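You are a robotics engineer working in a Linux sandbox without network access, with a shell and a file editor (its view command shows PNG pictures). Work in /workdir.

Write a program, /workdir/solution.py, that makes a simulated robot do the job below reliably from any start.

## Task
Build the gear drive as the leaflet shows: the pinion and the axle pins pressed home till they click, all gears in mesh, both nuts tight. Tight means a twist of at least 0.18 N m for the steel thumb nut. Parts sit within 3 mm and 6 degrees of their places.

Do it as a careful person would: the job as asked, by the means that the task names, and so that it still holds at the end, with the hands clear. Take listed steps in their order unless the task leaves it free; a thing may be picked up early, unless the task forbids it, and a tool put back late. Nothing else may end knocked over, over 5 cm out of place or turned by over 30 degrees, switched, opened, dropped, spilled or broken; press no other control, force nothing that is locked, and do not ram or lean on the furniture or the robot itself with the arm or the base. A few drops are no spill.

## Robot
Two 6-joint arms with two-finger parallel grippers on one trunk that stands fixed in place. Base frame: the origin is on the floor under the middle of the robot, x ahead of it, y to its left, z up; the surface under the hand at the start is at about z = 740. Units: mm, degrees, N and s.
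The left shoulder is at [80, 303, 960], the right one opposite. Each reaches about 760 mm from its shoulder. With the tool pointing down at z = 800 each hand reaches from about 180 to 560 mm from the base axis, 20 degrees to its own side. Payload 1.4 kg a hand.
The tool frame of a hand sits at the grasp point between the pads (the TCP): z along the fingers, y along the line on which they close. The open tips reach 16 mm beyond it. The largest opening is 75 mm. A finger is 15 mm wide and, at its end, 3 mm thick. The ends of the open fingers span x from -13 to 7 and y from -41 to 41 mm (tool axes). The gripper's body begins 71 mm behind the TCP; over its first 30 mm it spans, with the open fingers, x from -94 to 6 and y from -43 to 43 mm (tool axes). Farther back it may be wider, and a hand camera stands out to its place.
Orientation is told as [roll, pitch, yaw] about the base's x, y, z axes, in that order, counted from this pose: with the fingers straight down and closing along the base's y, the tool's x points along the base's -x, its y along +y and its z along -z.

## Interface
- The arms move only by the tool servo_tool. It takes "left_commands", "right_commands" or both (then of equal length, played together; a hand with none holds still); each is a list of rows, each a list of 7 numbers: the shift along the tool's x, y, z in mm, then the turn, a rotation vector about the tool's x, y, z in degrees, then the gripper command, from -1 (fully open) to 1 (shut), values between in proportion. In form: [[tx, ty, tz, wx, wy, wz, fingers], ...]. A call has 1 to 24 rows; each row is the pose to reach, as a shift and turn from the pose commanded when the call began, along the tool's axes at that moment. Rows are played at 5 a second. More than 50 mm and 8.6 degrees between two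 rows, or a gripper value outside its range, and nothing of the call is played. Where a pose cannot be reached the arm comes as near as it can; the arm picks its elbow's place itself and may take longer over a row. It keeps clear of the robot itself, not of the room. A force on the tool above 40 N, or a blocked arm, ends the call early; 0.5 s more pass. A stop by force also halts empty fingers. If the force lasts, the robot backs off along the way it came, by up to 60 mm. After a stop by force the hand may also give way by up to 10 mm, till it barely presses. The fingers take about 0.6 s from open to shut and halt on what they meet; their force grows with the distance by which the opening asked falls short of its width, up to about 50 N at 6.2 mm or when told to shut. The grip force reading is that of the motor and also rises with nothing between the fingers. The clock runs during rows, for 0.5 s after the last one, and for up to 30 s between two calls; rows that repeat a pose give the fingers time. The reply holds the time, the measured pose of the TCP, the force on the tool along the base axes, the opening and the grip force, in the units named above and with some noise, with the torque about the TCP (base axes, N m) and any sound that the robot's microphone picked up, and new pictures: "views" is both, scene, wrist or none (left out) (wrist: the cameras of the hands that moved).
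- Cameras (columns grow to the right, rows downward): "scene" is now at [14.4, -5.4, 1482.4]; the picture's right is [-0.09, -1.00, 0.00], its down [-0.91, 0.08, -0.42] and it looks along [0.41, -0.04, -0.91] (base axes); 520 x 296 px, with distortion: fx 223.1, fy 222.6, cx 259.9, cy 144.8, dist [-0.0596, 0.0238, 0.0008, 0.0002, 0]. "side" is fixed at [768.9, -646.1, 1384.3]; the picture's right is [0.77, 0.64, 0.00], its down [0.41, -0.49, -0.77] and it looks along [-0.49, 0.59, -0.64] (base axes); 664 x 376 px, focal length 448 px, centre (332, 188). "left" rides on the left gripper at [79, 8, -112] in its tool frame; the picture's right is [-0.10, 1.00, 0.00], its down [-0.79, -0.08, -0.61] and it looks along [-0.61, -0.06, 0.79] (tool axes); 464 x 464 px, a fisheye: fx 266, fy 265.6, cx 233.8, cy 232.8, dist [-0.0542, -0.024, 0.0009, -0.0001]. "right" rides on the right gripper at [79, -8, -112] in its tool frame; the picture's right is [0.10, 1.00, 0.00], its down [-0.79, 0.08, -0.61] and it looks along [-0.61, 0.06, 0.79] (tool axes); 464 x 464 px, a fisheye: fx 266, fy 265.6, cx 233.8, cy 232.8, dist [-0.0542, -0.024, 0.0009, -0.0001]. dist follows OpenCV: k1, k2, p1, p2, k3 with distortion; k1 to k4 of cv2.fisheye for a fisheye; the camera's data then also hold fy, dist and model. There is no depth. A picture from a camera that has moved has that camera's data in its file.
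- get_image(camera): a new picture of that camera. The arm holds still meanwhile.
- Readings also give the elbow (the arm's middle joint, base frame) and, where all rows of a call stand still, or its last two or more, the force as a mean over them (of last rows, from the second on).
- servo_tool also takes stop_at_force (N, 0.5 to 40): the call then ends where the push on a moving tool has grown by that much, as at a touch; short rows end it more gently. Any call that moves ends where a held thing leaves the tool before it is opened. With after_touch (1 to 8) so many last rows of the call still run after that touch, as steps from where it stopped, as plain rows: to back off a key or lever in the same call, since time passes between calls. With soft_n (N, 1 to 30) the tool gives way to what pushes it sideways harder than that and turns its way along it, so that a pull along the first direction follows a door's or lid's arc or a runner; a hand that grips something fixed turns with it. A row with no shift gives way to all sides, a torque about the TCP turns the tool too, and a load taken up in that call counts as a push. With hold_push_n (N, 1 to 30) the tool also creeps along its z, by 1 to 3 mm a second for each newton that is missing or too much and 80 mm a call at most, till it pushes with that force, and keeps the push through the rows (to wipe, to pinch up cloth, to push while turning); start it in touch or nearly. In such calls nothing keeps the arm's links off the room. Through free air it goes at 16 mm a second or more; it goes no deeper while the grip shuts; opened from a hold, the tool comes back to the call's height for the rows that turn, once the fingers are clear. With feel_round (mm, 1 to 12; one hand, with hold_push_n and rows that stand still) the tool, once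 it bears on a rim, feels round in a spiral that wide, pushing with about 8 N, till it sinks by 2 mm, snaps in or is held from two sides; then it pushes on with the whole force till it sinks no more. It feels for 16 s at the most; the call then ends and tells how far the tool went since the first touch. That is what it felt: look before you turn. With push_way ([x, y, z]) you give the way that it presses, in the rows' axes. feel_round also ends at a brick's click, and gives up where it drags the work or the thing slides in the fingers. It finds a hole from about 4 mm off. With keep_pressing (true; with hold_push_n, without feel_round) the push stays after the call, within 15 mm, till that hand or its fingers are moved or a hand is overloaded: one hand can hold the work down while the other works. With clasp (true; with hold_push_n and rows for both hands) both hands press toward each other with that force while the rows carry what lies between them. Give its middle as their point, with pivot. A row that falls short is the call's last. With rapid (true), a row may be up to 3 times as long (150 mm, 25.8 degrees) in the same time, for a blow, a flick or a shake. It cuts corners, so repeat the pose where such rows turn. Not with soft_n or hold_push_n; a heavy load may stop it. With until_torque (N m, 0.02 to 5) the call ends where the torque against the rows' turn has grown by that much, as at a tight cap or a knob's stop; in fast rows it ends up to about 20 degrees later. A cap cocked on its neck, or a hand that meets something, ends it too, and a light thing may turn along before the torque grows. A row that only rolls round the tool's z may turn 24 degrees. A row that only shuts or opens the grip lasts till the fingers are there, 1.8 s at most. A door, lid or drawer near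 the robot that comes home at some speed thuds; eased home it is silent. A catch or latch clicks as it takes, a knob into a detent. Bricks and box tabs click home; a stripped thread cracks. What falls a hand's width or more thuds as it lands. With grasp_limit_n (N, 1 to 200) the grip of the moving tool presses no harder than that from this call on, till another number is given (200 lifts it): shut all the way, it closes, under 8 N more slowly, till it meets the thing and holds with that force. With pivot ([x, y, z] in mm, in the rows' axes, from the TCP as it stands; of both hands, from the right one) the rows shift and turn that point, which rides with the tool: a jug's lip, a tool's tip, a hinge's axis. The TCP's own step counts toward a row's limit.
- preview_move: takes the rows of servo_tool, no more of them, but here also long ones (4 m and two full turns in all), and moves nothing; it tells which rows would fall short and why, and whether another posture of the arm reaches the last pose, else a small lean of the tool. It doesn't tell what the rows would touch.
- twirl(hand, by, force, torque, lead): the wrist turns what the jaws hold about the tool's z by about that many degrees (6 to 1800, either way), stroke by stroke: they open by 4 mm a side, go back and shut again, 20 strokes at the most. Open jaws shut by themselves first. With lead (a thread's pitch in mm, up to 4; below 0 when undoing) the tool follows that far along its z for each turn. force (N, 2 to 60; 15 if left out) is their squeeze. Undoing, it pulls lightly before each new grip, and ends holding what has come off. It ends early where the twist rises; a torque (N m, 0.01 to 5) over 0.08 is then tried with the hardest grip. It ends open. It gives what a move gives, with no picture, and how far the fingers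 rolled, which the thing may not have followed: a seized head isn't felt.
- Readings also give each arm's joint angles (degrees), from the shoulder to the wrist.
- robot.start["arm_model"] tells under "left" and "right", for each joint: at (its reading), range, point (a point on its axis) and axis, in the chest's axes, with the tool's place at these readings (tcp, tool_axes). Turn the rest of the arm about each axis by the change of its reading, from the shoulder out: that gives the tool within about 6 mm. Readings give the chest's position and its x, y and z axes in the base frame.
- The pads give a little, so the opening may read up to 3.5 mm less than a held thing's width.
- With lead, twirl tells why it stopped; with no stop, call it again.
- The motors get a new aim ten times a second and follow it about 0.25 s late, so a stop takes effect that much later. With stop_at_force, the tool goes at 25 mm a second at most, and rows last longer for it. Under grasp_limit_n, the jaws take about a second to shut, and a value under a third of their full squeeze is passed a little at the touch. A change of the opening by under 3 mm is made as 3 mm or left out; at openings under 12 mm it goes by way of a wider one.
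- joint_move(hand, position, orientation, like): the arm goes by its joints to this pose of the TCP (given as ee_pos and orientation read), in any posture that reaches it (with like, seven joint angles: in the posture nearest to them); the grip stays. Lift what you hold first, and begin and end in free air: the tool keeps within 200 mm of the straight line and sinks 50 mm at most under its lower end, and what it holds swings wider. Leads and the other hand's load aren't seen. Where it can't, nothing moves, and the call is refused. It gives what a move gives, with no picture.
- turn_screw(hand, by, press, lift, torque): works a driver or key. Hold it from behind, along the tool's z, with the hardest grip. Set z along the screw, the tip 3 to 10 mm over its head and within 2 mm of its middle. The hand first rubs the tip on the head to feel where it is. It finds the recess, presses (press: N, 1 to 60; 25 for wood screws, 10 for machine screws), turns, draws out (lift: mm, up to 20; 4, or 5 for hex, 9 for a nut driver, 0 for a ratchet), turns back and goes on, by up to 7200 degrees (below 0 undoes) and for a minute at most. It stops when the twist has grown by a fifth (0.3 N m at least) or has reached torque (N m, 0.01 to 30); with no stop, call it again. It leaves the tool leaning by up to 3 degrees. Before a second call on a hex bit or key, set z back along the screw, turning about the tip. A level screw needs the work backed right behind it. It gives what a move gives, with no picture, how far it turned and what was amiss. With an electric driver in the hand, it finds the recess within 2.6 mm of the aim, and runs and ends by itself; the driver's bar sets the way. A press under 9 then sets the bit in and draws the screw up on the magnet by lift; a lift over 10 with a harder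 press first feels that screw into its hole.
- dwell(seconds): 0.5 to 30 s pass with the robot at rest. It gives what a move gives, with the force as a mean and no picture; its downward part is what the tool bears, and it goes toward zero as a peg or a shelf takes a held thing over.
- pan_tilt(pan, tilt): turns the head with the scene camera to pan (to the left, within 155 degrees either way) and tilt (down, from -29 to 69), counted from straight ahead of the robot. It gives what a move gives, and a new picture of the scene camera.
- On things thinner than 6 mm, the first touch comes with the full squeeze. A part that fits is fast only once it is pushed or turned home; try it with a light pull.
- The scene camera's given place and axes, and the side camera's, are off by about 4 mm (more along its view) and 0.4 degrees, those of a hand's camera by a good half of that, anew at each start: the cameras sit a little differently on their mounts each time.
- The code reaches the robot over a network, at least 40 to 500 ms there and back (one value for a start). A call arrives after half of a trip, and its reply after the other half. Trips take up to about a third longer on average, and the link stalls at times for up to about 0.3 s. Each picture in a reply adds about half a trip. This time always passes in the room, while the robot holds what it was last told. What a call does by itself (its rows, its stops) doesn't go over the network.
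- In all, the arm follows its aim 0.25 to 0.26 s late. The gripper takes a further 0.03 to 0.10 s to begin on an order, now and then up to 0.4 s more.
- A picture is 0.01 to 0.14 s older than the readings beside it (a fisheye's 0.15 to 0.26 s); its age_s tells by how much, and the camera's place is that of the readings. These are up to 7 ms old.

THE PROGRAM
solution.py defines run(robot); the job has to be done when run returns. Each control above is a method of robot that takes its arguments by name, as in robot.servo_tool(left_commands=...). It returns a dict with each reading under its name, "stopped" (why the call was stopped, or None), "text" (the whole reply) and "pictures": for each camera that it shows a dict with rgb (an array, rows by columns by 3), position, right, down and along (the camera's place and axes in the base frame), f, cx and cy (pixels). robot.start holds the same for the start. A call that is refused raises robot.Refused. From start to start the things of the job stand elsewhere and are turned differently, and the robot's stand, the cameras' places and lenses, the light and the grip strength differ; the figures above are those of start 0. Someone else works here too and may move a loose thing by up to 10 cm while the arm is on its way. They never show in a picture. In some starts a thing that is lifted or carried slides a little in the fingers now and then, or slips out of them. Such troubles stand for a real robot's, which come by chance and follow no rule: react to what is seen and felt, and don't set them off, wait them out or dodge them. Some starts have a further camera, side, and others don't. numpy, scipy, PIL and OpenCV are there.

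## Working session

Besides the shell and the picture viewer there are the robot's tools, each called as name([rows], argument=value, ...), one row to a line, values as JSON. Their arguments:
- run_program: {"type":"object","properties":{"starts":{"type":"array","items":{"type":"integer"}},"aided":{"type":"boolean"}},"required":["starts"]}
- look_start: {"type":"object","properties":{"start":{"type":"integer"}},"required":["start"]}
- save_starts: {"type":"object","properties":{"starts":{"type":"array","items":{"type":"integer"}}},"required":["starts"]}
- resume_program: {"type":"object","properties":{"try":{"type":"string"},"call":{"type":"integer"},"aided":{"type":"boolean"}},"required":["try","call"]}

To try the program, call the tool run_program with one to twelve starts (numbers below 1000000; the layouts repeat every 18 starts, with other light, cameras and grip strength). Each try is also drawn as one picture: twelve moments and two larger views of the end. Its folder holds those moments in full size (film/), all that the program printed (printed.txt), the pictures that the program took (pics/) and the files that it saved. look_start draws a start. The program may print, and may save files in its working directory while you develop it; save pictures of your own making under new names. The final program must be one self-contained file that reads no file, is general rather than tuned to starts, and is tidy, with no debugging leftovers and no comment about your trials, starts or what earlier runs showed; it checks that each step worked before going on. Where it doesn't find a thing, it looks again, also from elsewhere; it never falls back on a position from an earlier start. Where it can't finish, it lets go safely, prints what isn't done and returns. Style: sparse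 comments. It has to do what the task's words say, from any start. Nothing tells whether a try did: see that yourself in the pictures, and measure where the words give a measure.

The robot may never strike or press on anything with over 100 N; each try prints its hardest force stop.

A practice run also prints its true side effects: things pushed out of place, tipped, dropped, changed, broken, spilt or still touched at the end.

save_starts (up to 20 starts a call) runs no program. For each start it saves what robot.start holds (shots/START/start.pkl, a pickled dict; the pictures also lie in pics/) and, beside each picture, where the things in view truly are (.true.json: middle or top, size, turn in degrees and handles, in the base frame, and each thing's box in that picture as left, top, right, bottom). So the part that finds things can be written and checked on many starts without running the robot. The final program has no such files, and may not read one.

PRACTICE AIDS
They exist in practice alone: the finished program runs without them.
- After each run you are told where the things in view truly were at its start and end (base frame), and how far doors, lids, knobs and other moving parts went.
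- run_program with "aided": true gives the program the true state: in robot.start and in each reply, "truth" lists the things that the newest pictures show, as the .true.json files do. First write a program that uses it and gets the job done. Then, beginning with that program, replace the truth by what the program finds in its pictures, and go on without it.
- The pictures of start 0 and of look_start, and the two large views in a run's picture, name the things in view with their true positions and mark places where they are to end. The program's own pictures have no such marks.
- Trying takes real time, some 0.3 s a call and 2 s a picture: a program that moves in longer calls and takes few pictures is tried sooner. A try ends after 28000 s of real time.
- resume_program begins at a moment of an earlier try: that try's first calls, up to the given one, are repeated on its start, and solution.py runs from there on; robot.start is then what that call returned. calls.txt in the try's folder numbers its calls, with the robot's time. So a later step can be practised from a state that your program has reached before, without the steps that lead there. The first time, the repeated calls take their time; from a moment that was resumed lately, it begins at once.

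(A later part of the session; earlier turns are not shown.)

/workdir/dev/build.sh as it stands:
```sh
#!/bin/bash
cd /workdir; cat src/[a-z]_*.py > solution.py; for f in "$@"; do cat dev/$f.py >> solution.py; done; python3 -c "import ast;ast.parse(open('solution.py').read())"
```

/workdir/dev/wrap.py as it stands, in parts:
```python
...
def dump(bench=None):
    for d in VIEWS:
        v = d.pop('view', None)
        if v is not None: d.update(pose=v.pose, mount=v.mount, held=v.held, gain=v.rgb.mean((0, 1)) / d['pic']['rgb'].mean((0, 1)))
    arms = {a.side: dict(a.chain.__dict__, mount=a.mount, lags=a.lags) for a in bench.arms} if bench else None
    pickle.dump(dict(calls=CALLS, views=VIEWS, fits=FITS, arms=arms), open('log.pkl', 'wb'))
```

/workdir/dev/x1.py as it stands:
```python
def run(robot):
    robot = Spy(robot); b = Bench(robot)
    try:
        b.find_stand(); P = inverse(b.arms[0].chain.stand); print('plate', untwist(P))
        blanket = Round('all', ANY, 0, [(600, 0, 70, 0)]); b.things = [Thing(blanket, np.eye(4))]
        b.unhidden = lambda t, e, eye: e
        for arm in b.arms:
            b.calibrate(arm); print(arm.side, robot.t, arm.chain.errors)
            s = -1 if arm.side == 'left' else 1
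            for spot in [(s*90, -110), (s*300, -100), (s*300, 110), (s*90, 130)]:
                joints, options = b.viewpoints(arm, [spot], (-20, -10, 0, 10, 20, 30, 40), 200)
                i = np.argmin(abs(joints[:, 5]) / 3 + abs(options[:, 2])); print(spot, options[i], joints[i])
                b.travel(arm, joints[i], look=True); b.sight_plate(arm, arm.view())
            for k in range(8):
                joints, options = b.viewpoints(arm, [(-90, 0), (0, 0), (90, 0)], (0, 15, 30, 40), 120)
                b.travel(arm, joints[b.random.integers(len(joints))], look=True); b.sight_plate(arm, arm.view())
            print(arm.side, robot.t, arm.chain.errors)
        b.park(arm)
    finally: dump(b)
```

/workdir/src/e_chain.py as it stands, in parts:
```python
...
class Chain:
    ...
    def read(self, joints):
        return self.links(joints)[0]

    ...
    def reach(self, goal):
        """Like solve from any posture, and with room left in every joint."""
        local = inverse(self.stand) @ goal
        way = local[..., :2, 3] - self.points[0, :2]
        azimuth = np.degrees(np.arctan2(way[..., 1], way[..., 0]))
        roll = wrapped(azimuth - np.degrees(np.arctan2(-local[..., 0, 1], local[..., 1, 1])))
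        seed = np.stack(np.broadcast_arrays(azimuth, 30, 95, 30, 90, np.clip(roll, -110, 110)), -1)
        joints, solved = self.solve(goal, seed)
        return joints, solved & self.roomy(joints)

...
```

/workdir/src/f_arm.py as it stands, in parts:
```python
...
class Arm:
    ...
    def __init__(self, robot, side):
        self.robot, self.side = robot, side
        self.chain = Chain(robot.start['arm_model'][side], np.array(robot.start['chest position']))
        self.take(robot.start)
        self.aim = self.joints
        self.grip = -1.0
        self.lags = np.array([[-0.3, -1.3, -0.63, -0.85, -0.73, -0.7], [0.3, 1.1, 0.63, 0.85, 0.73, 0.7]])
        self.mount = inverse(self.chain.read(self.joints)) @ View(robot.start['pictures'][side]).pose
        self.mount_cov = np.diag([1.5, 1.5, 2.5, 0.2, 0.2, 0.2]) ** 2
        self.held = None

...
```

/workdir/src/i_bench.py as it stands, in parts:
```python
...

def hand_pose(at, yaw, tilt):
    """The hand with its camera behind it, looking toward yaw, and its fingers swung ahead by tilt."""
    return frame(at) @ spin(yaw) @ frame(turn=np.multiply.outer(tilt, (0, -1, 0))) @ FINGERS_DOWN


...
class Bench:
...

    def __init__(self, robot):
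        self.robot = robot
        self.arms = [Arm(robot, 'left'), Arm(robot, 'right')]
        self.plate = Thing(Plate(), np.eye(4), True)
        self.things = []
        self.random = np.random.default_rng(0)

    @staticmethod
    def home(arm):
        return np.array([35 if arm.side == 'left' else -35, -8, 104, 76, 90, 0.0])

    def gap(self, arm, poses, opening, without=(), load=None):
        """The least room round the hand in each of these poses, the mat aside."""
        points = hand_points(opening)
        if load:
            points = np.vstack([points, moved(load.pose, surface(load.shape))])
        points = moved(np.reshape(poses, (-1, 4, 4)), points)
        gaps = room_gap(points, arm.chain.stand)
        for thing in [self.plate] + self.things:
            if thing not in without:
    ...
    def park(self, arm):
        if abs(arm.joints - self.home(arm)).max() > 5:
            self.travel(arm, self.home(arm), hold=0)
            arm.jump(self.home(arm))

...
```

View /workdir/runs/009_start1/film.png

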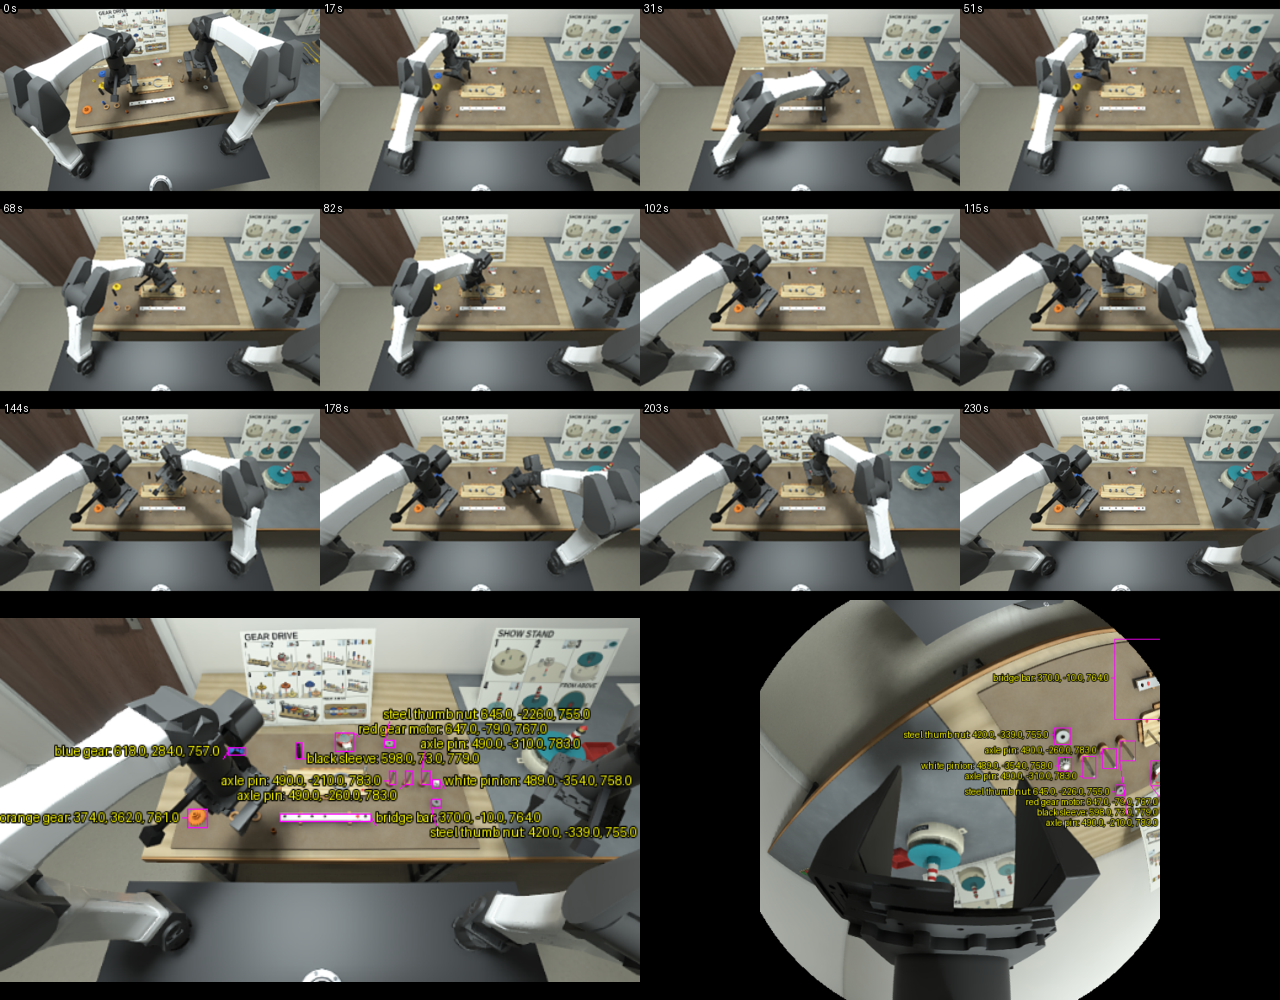

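```bash
cd /workdir && python3 - <<'E'
s=open('src/i_bench.py').read()
s=s.replace("""    @staticmethod
    def home(arm):
        return np.array([35 if arm.side == 'left' else -35, -8, 104, 76, 90, 0.0])

""","").replace("self.home(arm)","HOME").replace("def hand_pose(","HOME = np.array([-35, -8, 104, 76, 90, 0.0])\n\n\ndef hand_pose(",1)
open('src/i_bench.py','w').write(s)
s=open('src/e_chain.py').read()
s=s.replace("""        seed = np.stack(np.broadcast_arrays(azimuth, 30, 95, 30, 90, np.clip(roll, -110, 110)), -1)
""","""        mirror = self.axes[0, 2]
        seed = np.stack(np.broadcast_arrays(mirror * azimuth, 30, 95, 30, 90, mirror * np.clip(roll, -110, 110)), -1)
""")
open('src/e_chain.py','w').write(s)
s=open('dev/x1.py').read()
s=s.replace("        b.park(arm)\n","""        b.park(arm)
        if abs(robot.start['right_ee_pos'][1] + 427.8) < .2:
            robot.joint_move(hand='left', position=[360, 190, 1060], orientation=[0, -60, -90]); pics = []
            for yaw in (0, 90):
                r = robot.joint_move(hand='right', position=[380, -130, 990], orientation=[0, 0, yaw]); pics.append((r, robot.get_image(camera='left')['pictures']['left']))
            pickle.dump(pics, open('hand.pkl', 'wb'))
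""").replace("    finally: dump(b)","    finally: dump(b); print('.\\n' * 1500)")
open('dev/x1.py','w').write(s)
exec(open('dev/lib.py').read())
st=pickle.load(open('shots/0/start.pkl','rb')); print(st['arm_model']['left']['axis'])
E
dev/build.sh wrap x1
```

```text
[[0.0, 0.0, -1.0], [-0.1536, 0.9881, 0.0], [0.0, 0.0, 0.0], [-0.1536, 0.9881, 0.0], [-0.1536, 0.9881, 0.0], [0.988, 0.1536, -0.0172], [0.0184, -0.0064, 0.9998]]
```

run_program(starts=[0,8,13,16])

```text
start 0: the program ran to its end; ended at 235 s after 69 calls; force stops 0; side effects: none; picture: runs/010_start0/film.png
truly, at the start (base frame, mm): red gear motor middle [278.0, -335.0, 767.0], turned -74.0 degrees; yellow spacer middle [171.0, 101.0, 755.0], turned -55.0 degrees; yellow gear middle [451.0, 53.0, 765.0], turned -70.0 degrees; orange spacer middle [543.0, -79.0, 759.0], turned -168.0 degrees; orange gear middle [292.0, 261.0, 761.0], turned -123.0 degrees; blue spacer middle [252.0, 40.0, 763.0], turned 8.0 degrees; blue gear middle [444.0, -84.0, 757.0], turned 132.0 degrees; black sleeve middle [480.0, 185.0, 779.0], turned 30.0 degrees; black sleeve middle [258.0, 123.0, 779.0], turned 178.0 degrees; bridge bar middle [220.0, -110.0, 764.0], turned -90.0 degrees; white pinion middle [494.0, -274.0, 758.0], turned -71.0 degrees; axle pin middle [340.0, -310.0, 783.0], turned -90.0 degrees; axle pin middle [340.0, -360.0, 783.0], turned -90.0 degrees; axle pin middle [340.0, -410.0, 783.0], turned -90.0 degrees; steel thumb nut middle [406.0, -423.0, 755.0], turned 0.0 degrees; steel thumb nut middle [240.0, -448.0, 755.0], turned 70.0 degrees
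truly, at the end (base frame, mm): red gear motor middle [278.0, -335.0, 767.0], turned -74.0 degrees; yellow spacer middle [171.0, 101.0, 755.0], turned -55.0 degrees; yellow gear middle [451.0, 53.0, 765.0], turned -70.0 degrees; orange spacer middle [543.0, -79.0, 759.0], turned -168.0 degrees; orange gear middle [292.0, 261.0, 761.0], turned -123.0 degrees; blue spacer middle [252.0, 40.0, 763.0], turned 8.0 degrees; blue gear middle [444.0, -84.0, 757.0], turned 132.0 degrees; black sleeve middle [480.0, 185.0, 779.0], turned 30.0 degrees; black sleeve middle [258.0, 123.0, 779.0], turned 178.0 degrees; bridge bar middle [220.0, -110.0, 764.0], turned -90.0 degrees; white pinion middle [494.0, -274.0, 758.0], turned -71.0 degrees; axle pin middle [340.0, -310.0, 783.0], turned -90.0 degrees; axle pin middle [340.0, -360.0, 783.0], turned -90.0 degrees; axle pin middle [340.0, -410.0, 783.0], turned -90.0 degrees; steel thumb nut middle [406.0, -423.0, 755.0], turned 0.0 degrees; steel thumb nut middle [240.0, -448.0, 755.0], turned 70.0 degrees

.
.
.
.
.
.
.
.
.
.
.
.
.
.
.
.
.
.
.
.
.
.
.
.
.
.
.
.
.
.
.
.
.
.
.
.
.
.
.
.
.
.
.
.
.
.
.
.
.
.
.
.
.
.
.
.
.
.
.
.
.
.
.
.
.
.
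.
.
.
.
.
.
.
.
.
.
.
.
.
.
.
.
.
.
.
.
.
.
.
.
.
.
.
.
.
.
.
.
.
.
.
.
.
.
.
.
.
.
.
.
.
.
.
.
.
.
.
.
.
.
.
.
.
.
.
.
.
.
.
.
.
.
.
.
.
.
.
.
.
.
.
.
.
.
.
.
.
.
.
.
.
.
.
.
.
.
.
.
.
.
.
.
.
.
.
.
.
.
.
.
.
.
.
.
.
.
.
.
.
.
.
.
.
.
.
.
.
.
.
.
.
.
.
.
.
.
.
.
.
.
.
.
.
.
.
.
.
.
.
.
.
.
.
.
.
.
.
.
.
.
.
.
.
.
.
.
.
.
.
.
.
.
.
.
.
.
.
.
.
.
.
.
.
.
.
.
.
.
.
.
.
.
.
.
.
.
.
.
.
.
.
.
.
.
.
.
.
.
.
.
.
.
.
.
.
.
.
.
.
.
.
.
.
.
.
.
.
.
.
.
.
.
.
.
.
.
.
.
.
.
.
.
.
.
.
.
.
.
.
.
.
.
.
.
.
.
.
.
.
.
.
.
.
.
.
.
.
.
.
.
.
.
.
.
.
.
.
.
.
.
.
.
.
.
.
.
.
.
.
.
.
.
.
.
.
.
.
.
.
.
.
.
.
.
.
.
.
.
.
.
.
.
.
.
.
.
.
.
.
.
.
.
.
.
.
.
.
.
.
.
.
.
.
.
.
.
.
.
.
.
.
.
.
.
.
.
.
.
.
.
.
.
.
.
.
.
.
.
.
.
.
.
.
.
.
.
.
.
.
.
.
.
.
.
.
.
.
.
.
.
.
.
.
.
.
.
.
.
.
.
.
.
.
.
.
.
.
.
.
.
.
.
.
.
.
.
.
.
.
.
.
.
.
.
.
.
.
.
.
.
.
.
.
.
.
.
.
.
.
.
.
.
.
.
.
.
.
.
.
.
.
.
.
.
.
.
.
.
.
.
.
.
.
.
.
.
.
.
.
.
.
.
.
.
.
.
.
.
.
.
.
.
.
.
.
.
.
.
.
.
.
.
.
.
.
.
.
.
.
.
.
.
.
.
.
.
.
.
.
.
.
.
.
.
.
.
.
.
.
.
.
.
.
.
.
.
.
.
.
.
.
.
.
.
.
.
.
.
.
.
.
.
.
.
.
.
.
.
.
.
.
.
.
.
.
.
.
.
.
.
.
.
.
.
.
.
.
.
.
.
.
.
.
.
.
.
.
.
.
.
.
.
.
.
.
.
.
.
.
.
.
.
.
.
.
.
.
.
.
.
.
.
.
.
.
.
.
.
.
.
.
.
.
.
.
.
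.
.
.
.
.
.
.
.
.
.
.
.
.
.
.
.
.
.
.
.
.
.
.
.
.
.
.
.
.
.
.
.
.
.
.
.
.
.
.
.
.
.
.
.
.
.
.
.
.
.
.
.
.
.
.
.
.
.
.
.
.
.
.
.
.
.
.
.
.
.
.
.
.
.
.
.
.
.
.
.
.
.
.
.
.
.
.
.
.
.
.
.
.
.
.
.
.
.
.
.
.
.
.
.
.
.
.
.
.
.
.
.
.
.
.
.
.
.
.
.
.
.
.
.
.
.
.
.
.
.
.
.
.
.
.
.
.
.
.
.
.
.
.
.
.
.
.
.
.
.
.
.
.
.
.
.
.
.
.
.
.
.
.
.
.
.
.
.
.
.
.
.
.
.
.
.
.
.
.
.
.
.
.
.
.
.
.
.
.
.
.
.
.
.
.
.
.
.
.
.
.
.
.
.
.
.
.
.
.
.
.
.
.
.
.
.
.
.
.
.
.
.
.
.
.
.
.
.
.
.
.
.
.
.
.
.
.
.
.
.
.
.
.
.
.
.
.
.
.
.
.
.
.
.
.
.
.
.
.
.
.
.
.
.
.
.
.
.
.
.
.
.
.
.
.
.
.
.
.
.
.
.
.
.
.
.
.
.
.
.
.
.
.
.
.
.
.
.
.
.
.
.
.
.
.
.
.
.
.
.
.
.
.
.
.
.
.
.
.
.
.
.
.
.
.
.
.
.
.
.
.
.
.
.
.
.
.
.
.
.
.
.
.
.
.
.
.
.
.
.
.
.
.
.
.
.
.
.
.
.
.
.
.
.
.
.
.
.
.
.
.
.
.
.
.
.
.
.
.
.
.
.
.
.
.
.
.
.
.
.
.
.
.
.
.
.
.
.
.
.
.
.
.
.
.
.
.
.
.
.
.
.
.
.
.
.
.
.
.
.
.
.
.
.
.
.
.
.
.
.
.
.
.
.
.
.
.
.
.
.
.
.
.
.
.
.
.
.
.
.
.
.
.
.
.
.
.
.
.
.
.
.
.
.
.
.
.
.
.
.
.
.
.
.
.
.
.
.
.
.
.
.
.
.
.
.
.
.
.
.
.
.
.
.
.
.
.
.
.
.
.
.
.
.
.
.
.
.
.
.
.
.
.
.
.
.
.
.
.
.
.
.
.
.
.
.
.
.
.
.
.
.
.
.
.
.
.
.
.
.
.
.
.
.
.
.
.
.
.
.
.
.
.
.
.
.
.
.
.
.
.
.
.
.
.
.
.
.
.
.
.
.
.
.
.
.
.
.
.
.
.
.
.

start 8: the program ran to its end; ended at 207 s after 59 calls; force stops 0; side effects: none; picture: runs/010_start8/film.png
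truly, at the start (base frame, mm): red gear motor middle [606.0, -114.0, 767.0], turned -56.0 degrees; yellow spacer middle [585.0, 249.0, 755.0], turned -116.0 degrees; yellow gear middle [658.0, 170.0, 765.0], turned -100.0 degrees; orange spacer middle [327.0, 319.0, 759.0], turned 62.0 degrees; orange gear middle [418.0, 366.0, 761.0], turned 48.0 degrees; blue spacer middle [674.0, 293.0, 763.0], turned 167.0 degrees; blue gear middle [617.0, 434.0, 757.0], turned -86.0 degrees; black sleeve middle [338.0, 198.0, 779.0], turned 0.0 degrees; black sleeve middle [414.0, 211.0, 779.0], turned 24.0 degrees; bridge bar middle [370.0, 90.0, 764.0], turned -90.0 degrees; white pinion middle [597.0, -192.0, 758.0], turned 152.0 degrees; axle pin middle [490.0, -110.0, 783.0], turned -90.0 degrees; axle pin middle [490.0, -160.0, 783.0], turned -90.0 degrees; axle pin middle [490.0, -210.0, 783.0], turned -90.0 degrees; steel thumb nut middle [469.0, -286.0, 755.0], turned 84.0 degrees; steel thumb nut middle [396.0, -242.0, 755.0], turned 97.0 degrees
truly, at the end (base frame, mm): red gear motor middle [606.0, -114.0, 767.0], turned -56.0 degrees; yellow spacer middle [585.0, 249.0, 755.0], turned -116.0 degrees; yellow gear middle [658.0, 170.0, 765.0], turned -100.0 degrees; orange spacer middle [327.0, 319.0, 759.0], turned 62.0 degrees; orange gear middle [418.0, 366.0, 761.0], turned 48.0 degrees; blue spacer middle [674.0, 293.0, 763.0], turned 167.0 degrees; blue gear middle [617.0, 434.0, 757.0], turned -86.0 degrees; black sleeve middle [338.0, 198.0, 779.0], turned 0.0 degrees; black sleeve middle [414.0, 211.0, 779.0], turned 24.0 degrees; bridge bar middle [370.0, 90.0, 764.0], turned -90.0 degrees; white pinion middle [597.0, -192.0, 758.0], turned 152.0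 degrees; axle pin middle [490.0, -110.0, 783.0], turned -90.0 degrees; axle pin middle [490.0, -160.0, 783.0], turned -90.0 degrees; axle pin middle [490.0, -210.0, 783.0], turned -90.0 degrees; steel thumb nut middle [469.0, -286.0, 755.0], turned 84.0 degrees; steel thumb nut middle [396.0, -242.0, 755.0], turned 97.0 degrees

.
.
.
.
.
.
.
.
.
.
.
.
.
.
.
.
.
.
.
.
.
.
.
.
.
.
.
.
.
.
.
.
.
.
.
.
.
.
.
.
.
.
.
.
.
.
.
.
.
.
.
.
.
.
.
.
.
.
.
.
.
.
.
.
.
.
.
.
.
.
.
.
.
.
.
.
.
.
.
.
.
.
.
.
.
.
.
.
.
.
.
.
.
.
.
.
.
.
.
.
.
.
.
.
.
.
.
.
.
.
.
.
.
.
.
.
.
.
.
.
.
.
.
.
.
.
.
.
.
.
.
.
.
.
.
.
.
.
.
.
.
.
.
.
.
.
.
.
.
.
.
.
.
.
.
.
.
.
.
.
.
.
.
.
.
.
.
.
.
.
.
.
.
.
.
.
.
.
.
.
.
.
.
.
.
.
.
.
.
.
.
.
.
.
.
.
.
.
.
.
.
.
.
.
.
.
.
.
.
.
.
.
.
.
.
.
.
.
.
.
.
.
.
.
.
.
.
.
.
.
.
.
.
.
.
.
.
.
.
.
.
.
.
.
.
.
.
.
.
.
.
.
.
.
.
.
.
.
.
.
.
.
.
.
.
.
.
.
.
.
.
.
.
.
.
.
.
.
.
.
.
.
.
.
.
.
.
.
.
.
.
.
.
.
.
.
.
.
.
.
.
.
.
.
.
.
.
.
.
.
.
.
.
.
.
.
.
.
.
.
.
.
.
.
.
.
.
.
.
.
.
.
.
.
.
.
.
.
.
.
.
.
.
.
.
.
.
.
.
.
.
.
.
.
.
.
.
.
.
.
.
.
.
.
.
.
.
.
.
.
.
.
.
.
.
.
.
.
.
.
.
.
.
.
.
.
.
.
.
.
.
.
.
.
.
.
.
.
.
.
.
.
.
.
.
.
.
.
.
.
.
.
.
.
.
.
.
.
.
.
.
.
.
.
.
.
.
.
.
.
.
.
.
.
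.
.
.
.
.
.
.
.
.
.
.
.
.
.
.
.
.
.
.
.
.
.
.
.
.
.
.
.
.
.
.
.
.
.
.
.
.
.
.
.
.
.
.
.
.
.
.
.
.
.
.
.
.
.
.
.
.
.
.
.
.
.
.
.
.
.
.
.
.
.
.
.
.
.
.
.
.
.
.
.
.
.
.
.
.
.
.
.
.
.
.
.
.
.
.
.
.
.
.
.
.
.
.
.
.
.
.
.
.
.
.
.
.
.
.
.
.
.
.
.
.
.
.
.
.
.
.
.
.
.
.
.
.
.
.
.
.
.
.
.
.
.
.
.
.
.
.
.
.
.
.
.
.
.
.
.
.
.
.
.
.
.
.
.
.
.
.
.
.
.
.
.
.
.
.
.
.
.
.
.
.
.
.
.
.
.
.
.
.
.
.
.
.
.
.
.
.
.
.
.
.
.
.
.
.
.
.
.
.
.
.
.
.
.
.
.
.
.
.
.
.
.
.
.
.
.
.
.
.
.
.
.
.
.
.
.
.
.
.
.
.
.
.
.
.
.
.
.
.
.
.
.
.
.
.
.
.
.
.
.
.
.
.
.
.
.
.
.
.
.
.
.
.
.
.
.
.
.
.
.
.
.
.
.
.
.
.
.
.
.
.
.
.
.
.
.
.
.
.
.
.
.
.
.
.
.
.
.
.
.
.
.
.
.
.
.
.
.
.
.
.
.
.
.
.
.
.
.
.
.
.
.
.
.
.
.
.
.
.
.
.
.
.
.
.
.
.
.
.
.
.
.
.
.
.
.
.
.
.
.
.
.
.
.
.
.
.
.
.
.
.
.
.
.
.
.
.
.
.
.
.
.
.
.
.
.
.
.
.
.
.
.
.
.
.
.
.
.
.
.
.
.
.
.
.
.
.
.
.
.
.
.
.
.
.
.
.
.
.
.
.
.
.
.
.
.
.
.
.
.
.
.
.
.
.
.
.
.
.
.
.
.
.
.
.
.
.
.
.
.
.
.
.
.
.
.
.
.
.
.
.
.
.
.
.
.
.
.
.
.
.
.
.
.
.
.
.
.
.
.
.
.
.
.
.
.
.
.
.
.
.
.
.
.
.
.
.
.
.
.
.
.
.
.
.
.
.
.
.
.
.
.
.
.
.
.
.
.
.
.
.
.
.
.
.
.
.
.
.
.
.
.
.
.
.
.
.
.
.
.
.
.
.
.
.
.
.
.
.
.
.
.
.
.
.
.
.
.
.
.
.
.
.
.
.
.
.
.
.
.
.
.
.
.
.
.
.
.
.
.
.
.
.
.
.
.
.
.
.
.
.
.
.
.
.
.
.
.
.
.
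.
.
.
.
.
.
.
.
.
.
.
.
.
.
.
.
.
.
.
.
.
.
.
.
.
.
.
.
.
.
.
.
.
.
.
.
.
.
.
.
.
.
.
.
.
.
.
.
.
.
.
.
.
.
.
.
.
.
.
.
.
.
.
.
.
.
.
.
.
.
.
.
.
.
.
.
.
.
.
.
.
.
.
.
.
.
.
.
.
.
.
.
.
.
.
.
.
.
.
.
.
.
.
.
.
.
.
.
.
.
.
.
.
.
.
.
.
.
.
.
.
.
.
.
.
.
.
.
.
.
.
.
.
.
.
.
.
.
.
.
.
.
.
.
.
.
.
.
.
.
.
.
.
.
.
.
.
.
.
.
.
.
.
.
.
.
.
.
.
.
.
.
.
.
.
.
.
.
.
.
.
.
.
.
.
.
.
.
.
.
.
.
.
.
.
.
.
.
.
.
.
.
.
.
.
.
.
.
.
.
.
.
.
.
.

start 13: the program ran to its end; ended at 223 s after 60 calls; force stops 0; side effects: none; picture: runs/010_start13/film.png
truly, at the start (base frame, mm): red gear motor middle [331.0, -219.0, 767.0], turned 92.0 degrees; yellow spacer middle [359.0, 243.0, 755.0], turned -51.0 degrees; yellow gear middle [556.0, 115.0, 765.0], turned 10.0 degrees; orange spacer middle [330.0, 212.0, 759.0], turned 103.0 degrees; orange gear middle [567.0, 320.0, 761.0], turned 156.0 degrees; blue spacer middle [369.0, 9.0, 763.0], turned 72.0 degrees; blue gear middle [542.0, -28.0, 757.0], turned 28.0 degrees; black sleeve middle [622.0, 221.0, 779.0], turned -14.0 degrees; black sleeve middle [514.0, 210.0, 779.0], turned -15.0 degrees; bridge bar middle [320.0, -10.0, 764.0], turned -90.0 degrees; white pinion middle [359.0, -302.0, 758.0], turned -31.0 degrees; axle pin middle [440.0, -210.0, 783.0], turned -90.0 degrees; axle pin middle [440.0, -260.0, 783.0], turned -90.0 degrees; axle pin middle [440.0, -310.0, 783.0], turned -90.0 degrees; steel thumb nut middle [635.0, -253.0, 755.0], turned -92.0 degrees; steel thumb nut middle [569.0, -100.0, 755.0], turned 20.0 degrees
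truly, at the end (base frame, mm): red gear motor middle [331.0, -219.0, 767.0], turned 92.0 degrees; yellow spacer middle [359.0, 243.0, 755.0], turned -51.0 degrees; yellow gear middle [556.0, 115.0, 765.0], turned 10.0 degrees; orange spacer middle [330.0, 212.0, 759.0], turned 103.0 degrees; orange gear middle [567.0, 320.0, 761.0], turned 156.0 degrees; blue spacer middle [369.0, 9.0, 763.0], turned 72.0 degrees; blue gear middle [542.0, -28.0, 757.0], turned 28.0 degrees; black sleeve middle [622.0, 221.0, 779.0], turned -14.0 degrees; black sleeve middle [514.0, 210.0, 779.0], turned -15.0 degrees; bridge bar middle [320.0, -10.0, 764.0], turned -90.0 degrees; white pinion middle [359.0, -302.0, 758.0], turned -31.0 degrees; axle pin middle [440.0, -210.0, 783.0], turned -90.0 degrees; axle pin middle [440.0, -260.0, 783.0], turned -90.0 degrees; axle pin middle [440.0, -310.0, 783.0], turned -90.0 degrees; steel thumb nut middle [635.0, -253.0, 755.0], turned -92.0 degrees; steel thumb nut middle [569.0, -100.0, 755.0], turned 20.0 degrees

.
.
.
.
.
.
.
.
.
.
.
.
.
.
.
.
.
.
.
.
.
.
.
.
.
.
.
.
.
.
.
.
.
.
.
.
.
.
.
.
.
.
.
.
.
.
.
.
.
.
.
.
.
.
.
.
.
.
.
.
.
.
.
.
.
.
.
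.
.
.
.
.
.
.
.
.
.
.
.
.
.
.
.
.
.
.
.
.
.
.
.
.
.
.
.
.
.
.
.
.
.
.
.
.
.
.
.
.
.
.
.
.
.
.
.
.
.
.
.
.
.
.
.
.
.
.
.
.
.
.
.
.
.
.
.
.
.
.
.
.
.
.
.
.
.
.
.
.
.
.
.
.
.
.
.
.
.
.
.
.
.
.
.
.
.
.
.
.
.
.
.
.
.
.
.
.
.
.
.
.
.
.
.
.
.
.
.
.
.
.
.
.
.
.
.
.
.
.
.
.
.
.
.
.
.
.
.
.
.
.
.
.
.
.
.
.
.
.
.
.
.
.
.
.
.
.
.
.
.
.
.
.
.
.
.
.
.
.
.
.
.
.
.
.
.
.
.
.
.
.
.
.
.
.
.
.
.
.
.
.
.
.
.
.
.
.
.
.
.
.
.
.
.
.
.
.
.
.
.
.
.
.
.
.
.
.
.
.
.
.
.
.
.
.
.
.
.
.
.
.
.
.
.
.
.
.
.
.
.
.
.
.
.
.
.
.
.
.
.
.
.
.
.
.
.
.
.
.
.
.
.
.
.
.
.
.
.
.
.
.
.
.
.
.
.
.
.
.
.
.
.
.
.
.
.
.
.
.
.
.
.
.
.
.
.
.
.
.
.
.
.
.
.
.
.
.
.
.
.
.
.
.
.
.
.
.
.
.
.
.
.
.
.
.
.
.
.
.
.
.
.
.
.
.
.
.
.
.
.
.
.
.
.
.
.
.
.
.
.
.
.
.
.
.
.
.
.
.
.
.
.
.
.
.
.
.
.
.
.
.
.
.
.
.
.
.
.
.
.
.
.
.
.
.
.
.
.
.
.
.
.
.
.
.
.
.
.
.
.
.
.
.
.
.
.
.
.
.
.
.
.
.
.
.
.
.
.
.
.
.
.
.
.
.
.
.
.
.
.
.
.
.
.
.
.
.
.
.
.
.
.
.
.
.
.
.
.
.
.
.
.
.
.
.
.
.
.
.
.
.
.
.
.
.
.
.
.
.
.
.
.
.
.
.
.
.
.
.
.
.
.
.
.
.
.
.
.
.
.
.
.
.
.
.
.
.
.
.
.
.
.
.
.
.
.
.
.
.
.
.
.
.
.
.
.
.
.
.
.
.
.
.
.
.
.
.
.
.
.
.
.
.
.
.
.
.
.
.
.
.
.
.
.
.
.
.
.
.
.
.
.
.
.
.
.
.
.
.
.
.
.
.
.
.
.
.
.
.
.
.
.
.
.
.
.
.
.
.
.
.
.
.
.
.
.
.
.
.
.
.
.
.
.
.
.
.
.
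.
.
.
.
.
.
.
.
.
.
.
.
.
.
.
.
.
.
.
.
.
.
.
.
.
.
.
.
.
.
.
.
.
.
.
.
.
.
.
.
.
.
.
.
.
.
.
.
.
.
.
.
.
.
.
.
.
.
.
.
.
.
.
.
.
.
.
.
.
.
.
.
.
.
.
.
.
.
.
.
.
.
.
.
.
.
.
.
.
.
.
.
.
.
.
.
.
.
.
.
.
.
.
.
.
.
.
.
.
.
.
.
.
.
.
.
.
.
.
.
.
.
.
.
.
.
.
.
.
.
.
.
.
.
.
.
.
.
.
.
.
.
.
.
.
.
.
.
.
.
.
.
.
.
.
.
.
.
.
.
.
.
.
.
.
.
.
.
.
.
.
.
.
.
.
.
.
.
.
.
.
.
.
.
.
.
.
.
.
.
.
.
.
.
.
.
.
.
.
.
.
.
.
.
.
.
.
.
.
.
.
.
.
.
.
.
.
.
.
.
.
.
.
.
.
.
.
.
.
.
.
.
.
.
.
.
.
.
.
.
.
.
.
.
.
.
.
.
.
.
.
.
.
.
.
.
.
.
.
.
.
.
.
.
.
.
.
.
.
.
.
.
.
.
.
.
.
.
.
.
.
.
.
.
.
.
.
.
.
.
.
.
.
.
.
.
.
.
.
.
.
.
.
.
.
.
.
.
.
.
.
.
.
.
.
.
.
.
.
.
.
.
.
.
.
.
.
.
.
.
.
.
.
.
.
.
.
.
.
.
.
.
.
.
.
.
.
.
.
.
.
.
.
.
.
.
.
.
.
.
.
.
.
.
.
.
.
.
.
.
.
.
.
.
.
.
.
.
.
.
.
.
.
.
.
.
.
.
.
.
.
.
.
.
.
.
.
.
.
.
.
.
.
.
.
.
.
.
.
.
.
.
.
.
.
.
.
.
.
.
.
.
.
.
.
.
.
.
.
.
.
.
.
.
.
.
.
.
.
.
.
.
.
.
.
.
.
.
.
.
.
.
.
.
.
.
.
.
.
.
.
.
.
.
.
.
.
.
.
.
.
.
.
.
.
.
.
.
.
.
.
.
.
.
.
.
.
.
.
.
.
.
.
.
.
.
.
.
.
.
.
.
.
.
.
.
.
.
.
.
.
.
.
.
.
.
.
.
.
.
.
.
.
.
.
.
.
.
.
.
.
.
.
.
.
.
.
.
.
.
.
.
.
.
.
.
.
.
.
.
.
.
.
.
.
.
.
.
.
.
.
.
.
.
.
.
.
.
.
.
.
.
.
.
.
.
.
.
.
.
.
.

start 16: the program ran to its end; ended at 215 s after 59 calls; force stops 0; side effects: none; picture: runs/010_start16/film.png
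truly, at the start (base frame, mm): red gear motor middle [461.0, -461.0, 767.0], turned -90.0 degrees; yellow spacer middle [594.0, 53.0, 755.0], turned -7.0 degrees; yellow gear middle [546.0, 306.0, 765.0], turned 60.0 degrees; orange spacer middle [393.0, 273.0, 759.0], turned 55.0 degrees; orange gear middle [694.0, 219.0, 761.0], turned 104.0 degrees; blue spacer middle [451.0, 239.0, 763.0], turned 113.0 degrees; blue gear middle [647.0, 135.0, 757.0], turned 159.0 degrees; black sleeve middle [326.0, 22.0, 779.0], turned 94.0 degrees; black sleeve middle [418.0, -139.0, 779.0], turned -12.0 degrees; bridge bar middle [370.0, -60.0, 764.0], turned -90.0 degrees; white pinion middle [516.0, -225.0, 758.0], turned 172.0 degrees; axle pin middle [490.0, -260.0, 783.0], turned -90.0 degrees; axle pin middle [490.0, -310.0, 783.0], turned -90.0 degrees; axle pin middle [490.0, -360.0, 783.0], turned -90.0 degrees; steel thumb nut middle [362.0, -427.0, 755.0], turned 31.0 degrees; steel thumb nut middle [582.0, -475.0, 755.0], turned 113.0 degrees
truly, at the end (base frame, mm): red gear motor middle [461.0, -461.0, 767.0], turned -90.0 degrees; yellow spacer middle [594.0, 53.0, 755.0], turned -7.0 degrees; yellow gear middle [546.0, 306.0, 765.0], turned 60.0 degrees; orange spacer middle [393.0, 273.0, 759.0], turned 55.0 degrees; orange gear middle [694.0, 219.0, 761.0], turned 104.0 degrees; blue spacer middle [451.0, 239.0, 763.0], turned 113.0 degrees; blue gear middle [647.0, 135.0, 757.0], turned 159.0 degrees; black sleeve middle [326.0, 22.0, 779.0], turned 94.0 degrees; black sleeve middle [418.0, -139.0, 779.0], turned -12.0 degrees; bridge bar middle [370.0, -60.0, 764.0], turned -90.0 degrees; white pinion middle [516.0, -225.0, 758.0], turned 172.0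 degrees; axle pin middle [490.0, -260.0, 783.0], turned -90.0 degrees; axle pin middle [490.0, -310.0, 783.0], turned -90.0 degrees; axle pin middle [490.0, -360.0, 783.0], turned -90.0 degrees; steel thumb nut middle [362.0, -427.0, 755.0], turned 31.0 degrees; steel thumb nut middle [582.0, -475.0, 755.0], turned 113.0 degrees

.
.
.
.
.
.
.
.
.
.
.
.
.
.
.
.
.
.
.
.
.
.
.
.
.
.
.
.
.
.
.
.
.
.
.
.
.
.
.
.
.
.
.
.
.
.
.
.
.
.
.
.
.
.
.
.
.
.
.
.
.
.
.
.
.
.
.
.
.
.
.
.
.
.
.
.
.
.
.
.
.
.
.
.
.
.
.
.
.
.
.
.
.
.
.
.
.
.
.
.
.
.
.
.
.
.
.
.
.
.
.
.
.
.
.
.
.
.
.
.
.
.
.
.
.
.
.
.
.
.
.
.
.
.
.
.
.
.
.
.
.
.
.
.
.
.
.
.
.
.
.
.
.
.
.
.
.
.
.
.
.
.
.
.
.
.
.
.
.
.
.
.
.
.
.
.
.
.
.
.
.
.
.
.
.
.
.
.
.
.
.
.
.
.
.
.
.
.
.
.
.
.
.
.
.
.
.
.
.
.
.
.
.
.
.
.
.
.
.
.
.
.
.
.
.
.
.
.
.
.
.
.
.
.
.
.
.
.
.
.
.
.
.
.
.
.
.
.
.
.
.
.
.
.
.
.
.
.
.
.
.
.
.
.
.
.
.
.
.
.
.
.
.
.
.
.
.
.
.
.
.
.
.
.
.
.
.
.
.
.
.
.
.
.
.
.
.
.
.
.
.
.
.
.
.
.
.
.
.
.
.
.
.
.
.
.
.
.
.
.
.
.
.
.
.
.
.
.
.
.
.
.
.
.
.
.
.
.
.
.
.
.
.
.
.
.
.
.
.
.
.
.
.
.
.
.
.
.
.
.
.
.
.
.
.
.
.
.
.
.
.
.
.
.
.
.
.
.
.
.
.
.
.
.
.
.
.
.
.
.
.
.
.
.
.
.
.
.
.
.
.
.
.
.
.
.
.
.
.
.
.
.
.
.
.
.
.
.
.
.
.
.
.
.
.
.
.
.
.
.
.
.
.
.
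.
.
.
.
.
.
.
.
.
.
.
.
.
.
.
.
.
.
.
.
.
.
.
.
.
.
.
.
.
.
.
.
.
.
.
.
.
.
.
.
.
.
.
.
.
.
.
.
.
.
.
.
.
.
.
.
.
.
.
.
.
.
.
.
.
.
.
.
.
.
.
.
.
.
.
.
.
.
.
.
.
.
.
.
.
.
.
.
.
.
.
.
.
.
.
.
.
.
.
.
.
.
.
.
.
.
.
.
.
.
.
.
.
.
.
.
.
.
.
.
.
.
.
.
.
.
.
.
.
.
.
.
.
.
.
.
.
.
.
.
.
.
.
.
.
.
.
.
.
.
.
.
.
.
.
.
.
.
.
.
.
.
.
.
.
.
.
.
.
.
.
.
.
.
.
.
.
.
.
.
.
.
.
.
.
.
.
.
.
.
.
.
.
.
.
.
.
.
.
.
.
.
.
.
.
.
.
.
.
.
.
.
.
.
.
.
.
.
.
.
.
.
.
.
.
.
.
.
.
.
.
.
.
.
.
.
.
.
.
.
.
.
.
.
.
.
.
.
.
.
.
.
.
.
.
.
.
.
.
.
.
.
.
.
.
.
.
.
.
.
.
.
.
.
.
.
.
.
.
.
.
.
.
.
.
.
.
.
.
.
.
.
.
.
.
.
.
.
.
.
.
.
.
.
.
.
.
.
.
.
.
.
.
.
.
.
.
.
.
.
.
.
.
.
.
.
.
.
.
.
.
.
.
.
.
.
.
.
.
.
.
.
.
.
.
.
.
.
.
.
.
.
.
.
.
.
.
.
.
.
.
.
.
.
.
.
.
.
.
.
.
.
.
.
.
.
.
.
.
.
.
.
.
.
.
.
.
.
.
.
.
.
.
.
.
.
.
.
.
.
.
.
.
.
.
.
.
.
.
.
.
.
.
.
.
.
.
.
.
.
.
.
.
.
.
.
.
.
.
.
.
.
.
.
.
.
.
.
.
.
.
.
.
.
.
.
.
.
.
.
.
.
.
.
.
.
.
.
.
.
.
.
.
.
.
.
.
.
.
.
.
.
.
.
.
.
.
.
.
.
.
.
.
.
.
.
.
.
.
.
.
.
.
.
.
.
.
.
.
.
.
.
.
.
.
.
.
.
.
.
.
.
.
.
.
.
.
.
.
.
.
.
.
.
.
.
.
.
.
.
.
.
.
.
.
.
.
.
.
.
.
.
.
.
.
.
.
.
.
.
.
.
.
.
.
.
.
.
.
.
.
.
.
.
.
.
.
.
.
.
.
.
.
.
.
.
.
.
.
.
.
.
.
.
.
.
.
.
.
.
.
.
.
.
.
.
.
.
.
.
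.
.
.
.
.
.
.
.
.
.
.
.
.
.
.
.
.
.
.
.
.
.
.
.
.
.
.
.
.
.
.
.
.
.
.
.
.
.
.
.
.
.
.
.
.
.
.
.
.
.
.
.
.
.
.
.
.
.
.
.
.
.
.
.
.
.
.
.
.
.
.
.
.
.
.
.
.
.
.
.
.
.
.
.
.
.
.
.
.
.
.
.
.
.
.
.
.
.
.
.
.
.
.
.
.
.
.
.
.
.
.
.
.
.
.
.
.
.
.
.
.
.
.
.
.
.
.
.
.
.
.
.
.
.
.
.
.
.
.
.
.
.
.
.
.
.
.
.
.
.
.
.
.
.
.
.
.
.
.
.
.
.
.
.
.
.
.
.
.
.
.
.
.
.
.
.
.
.
.
.
.
.
.
.
.
.
.
.
.
.
.
.
.
.
.
.
.
.
.
.
.
.
.
.
.
.
.
.
.
.
.
.
.
.
.
```

```bash
ls -la --time-style=full-iso /workdir/runs/01*/log.pkl
```

```text
-rw-r--r-- 1 agent agent 26409103 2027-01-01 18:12:20.399029374 +0000 /workdir/runs/010_start0/log.pkl
-rw-r--r-- 1 agent agent 26410188 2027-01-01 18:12:09.651028981 +0000 /workdir/runs/010_start13/log.pkl
-rw-r--r-- 1 agent agent 26403200 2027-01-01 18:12:06.999028884 +0000 /workdir/runs/010_start16/log.pkl
-rw-r--r-- 1 agent agent 26400458 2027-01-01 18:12:02.635028725 +0000 /workdir/runs/010_start8/log.pkl
```

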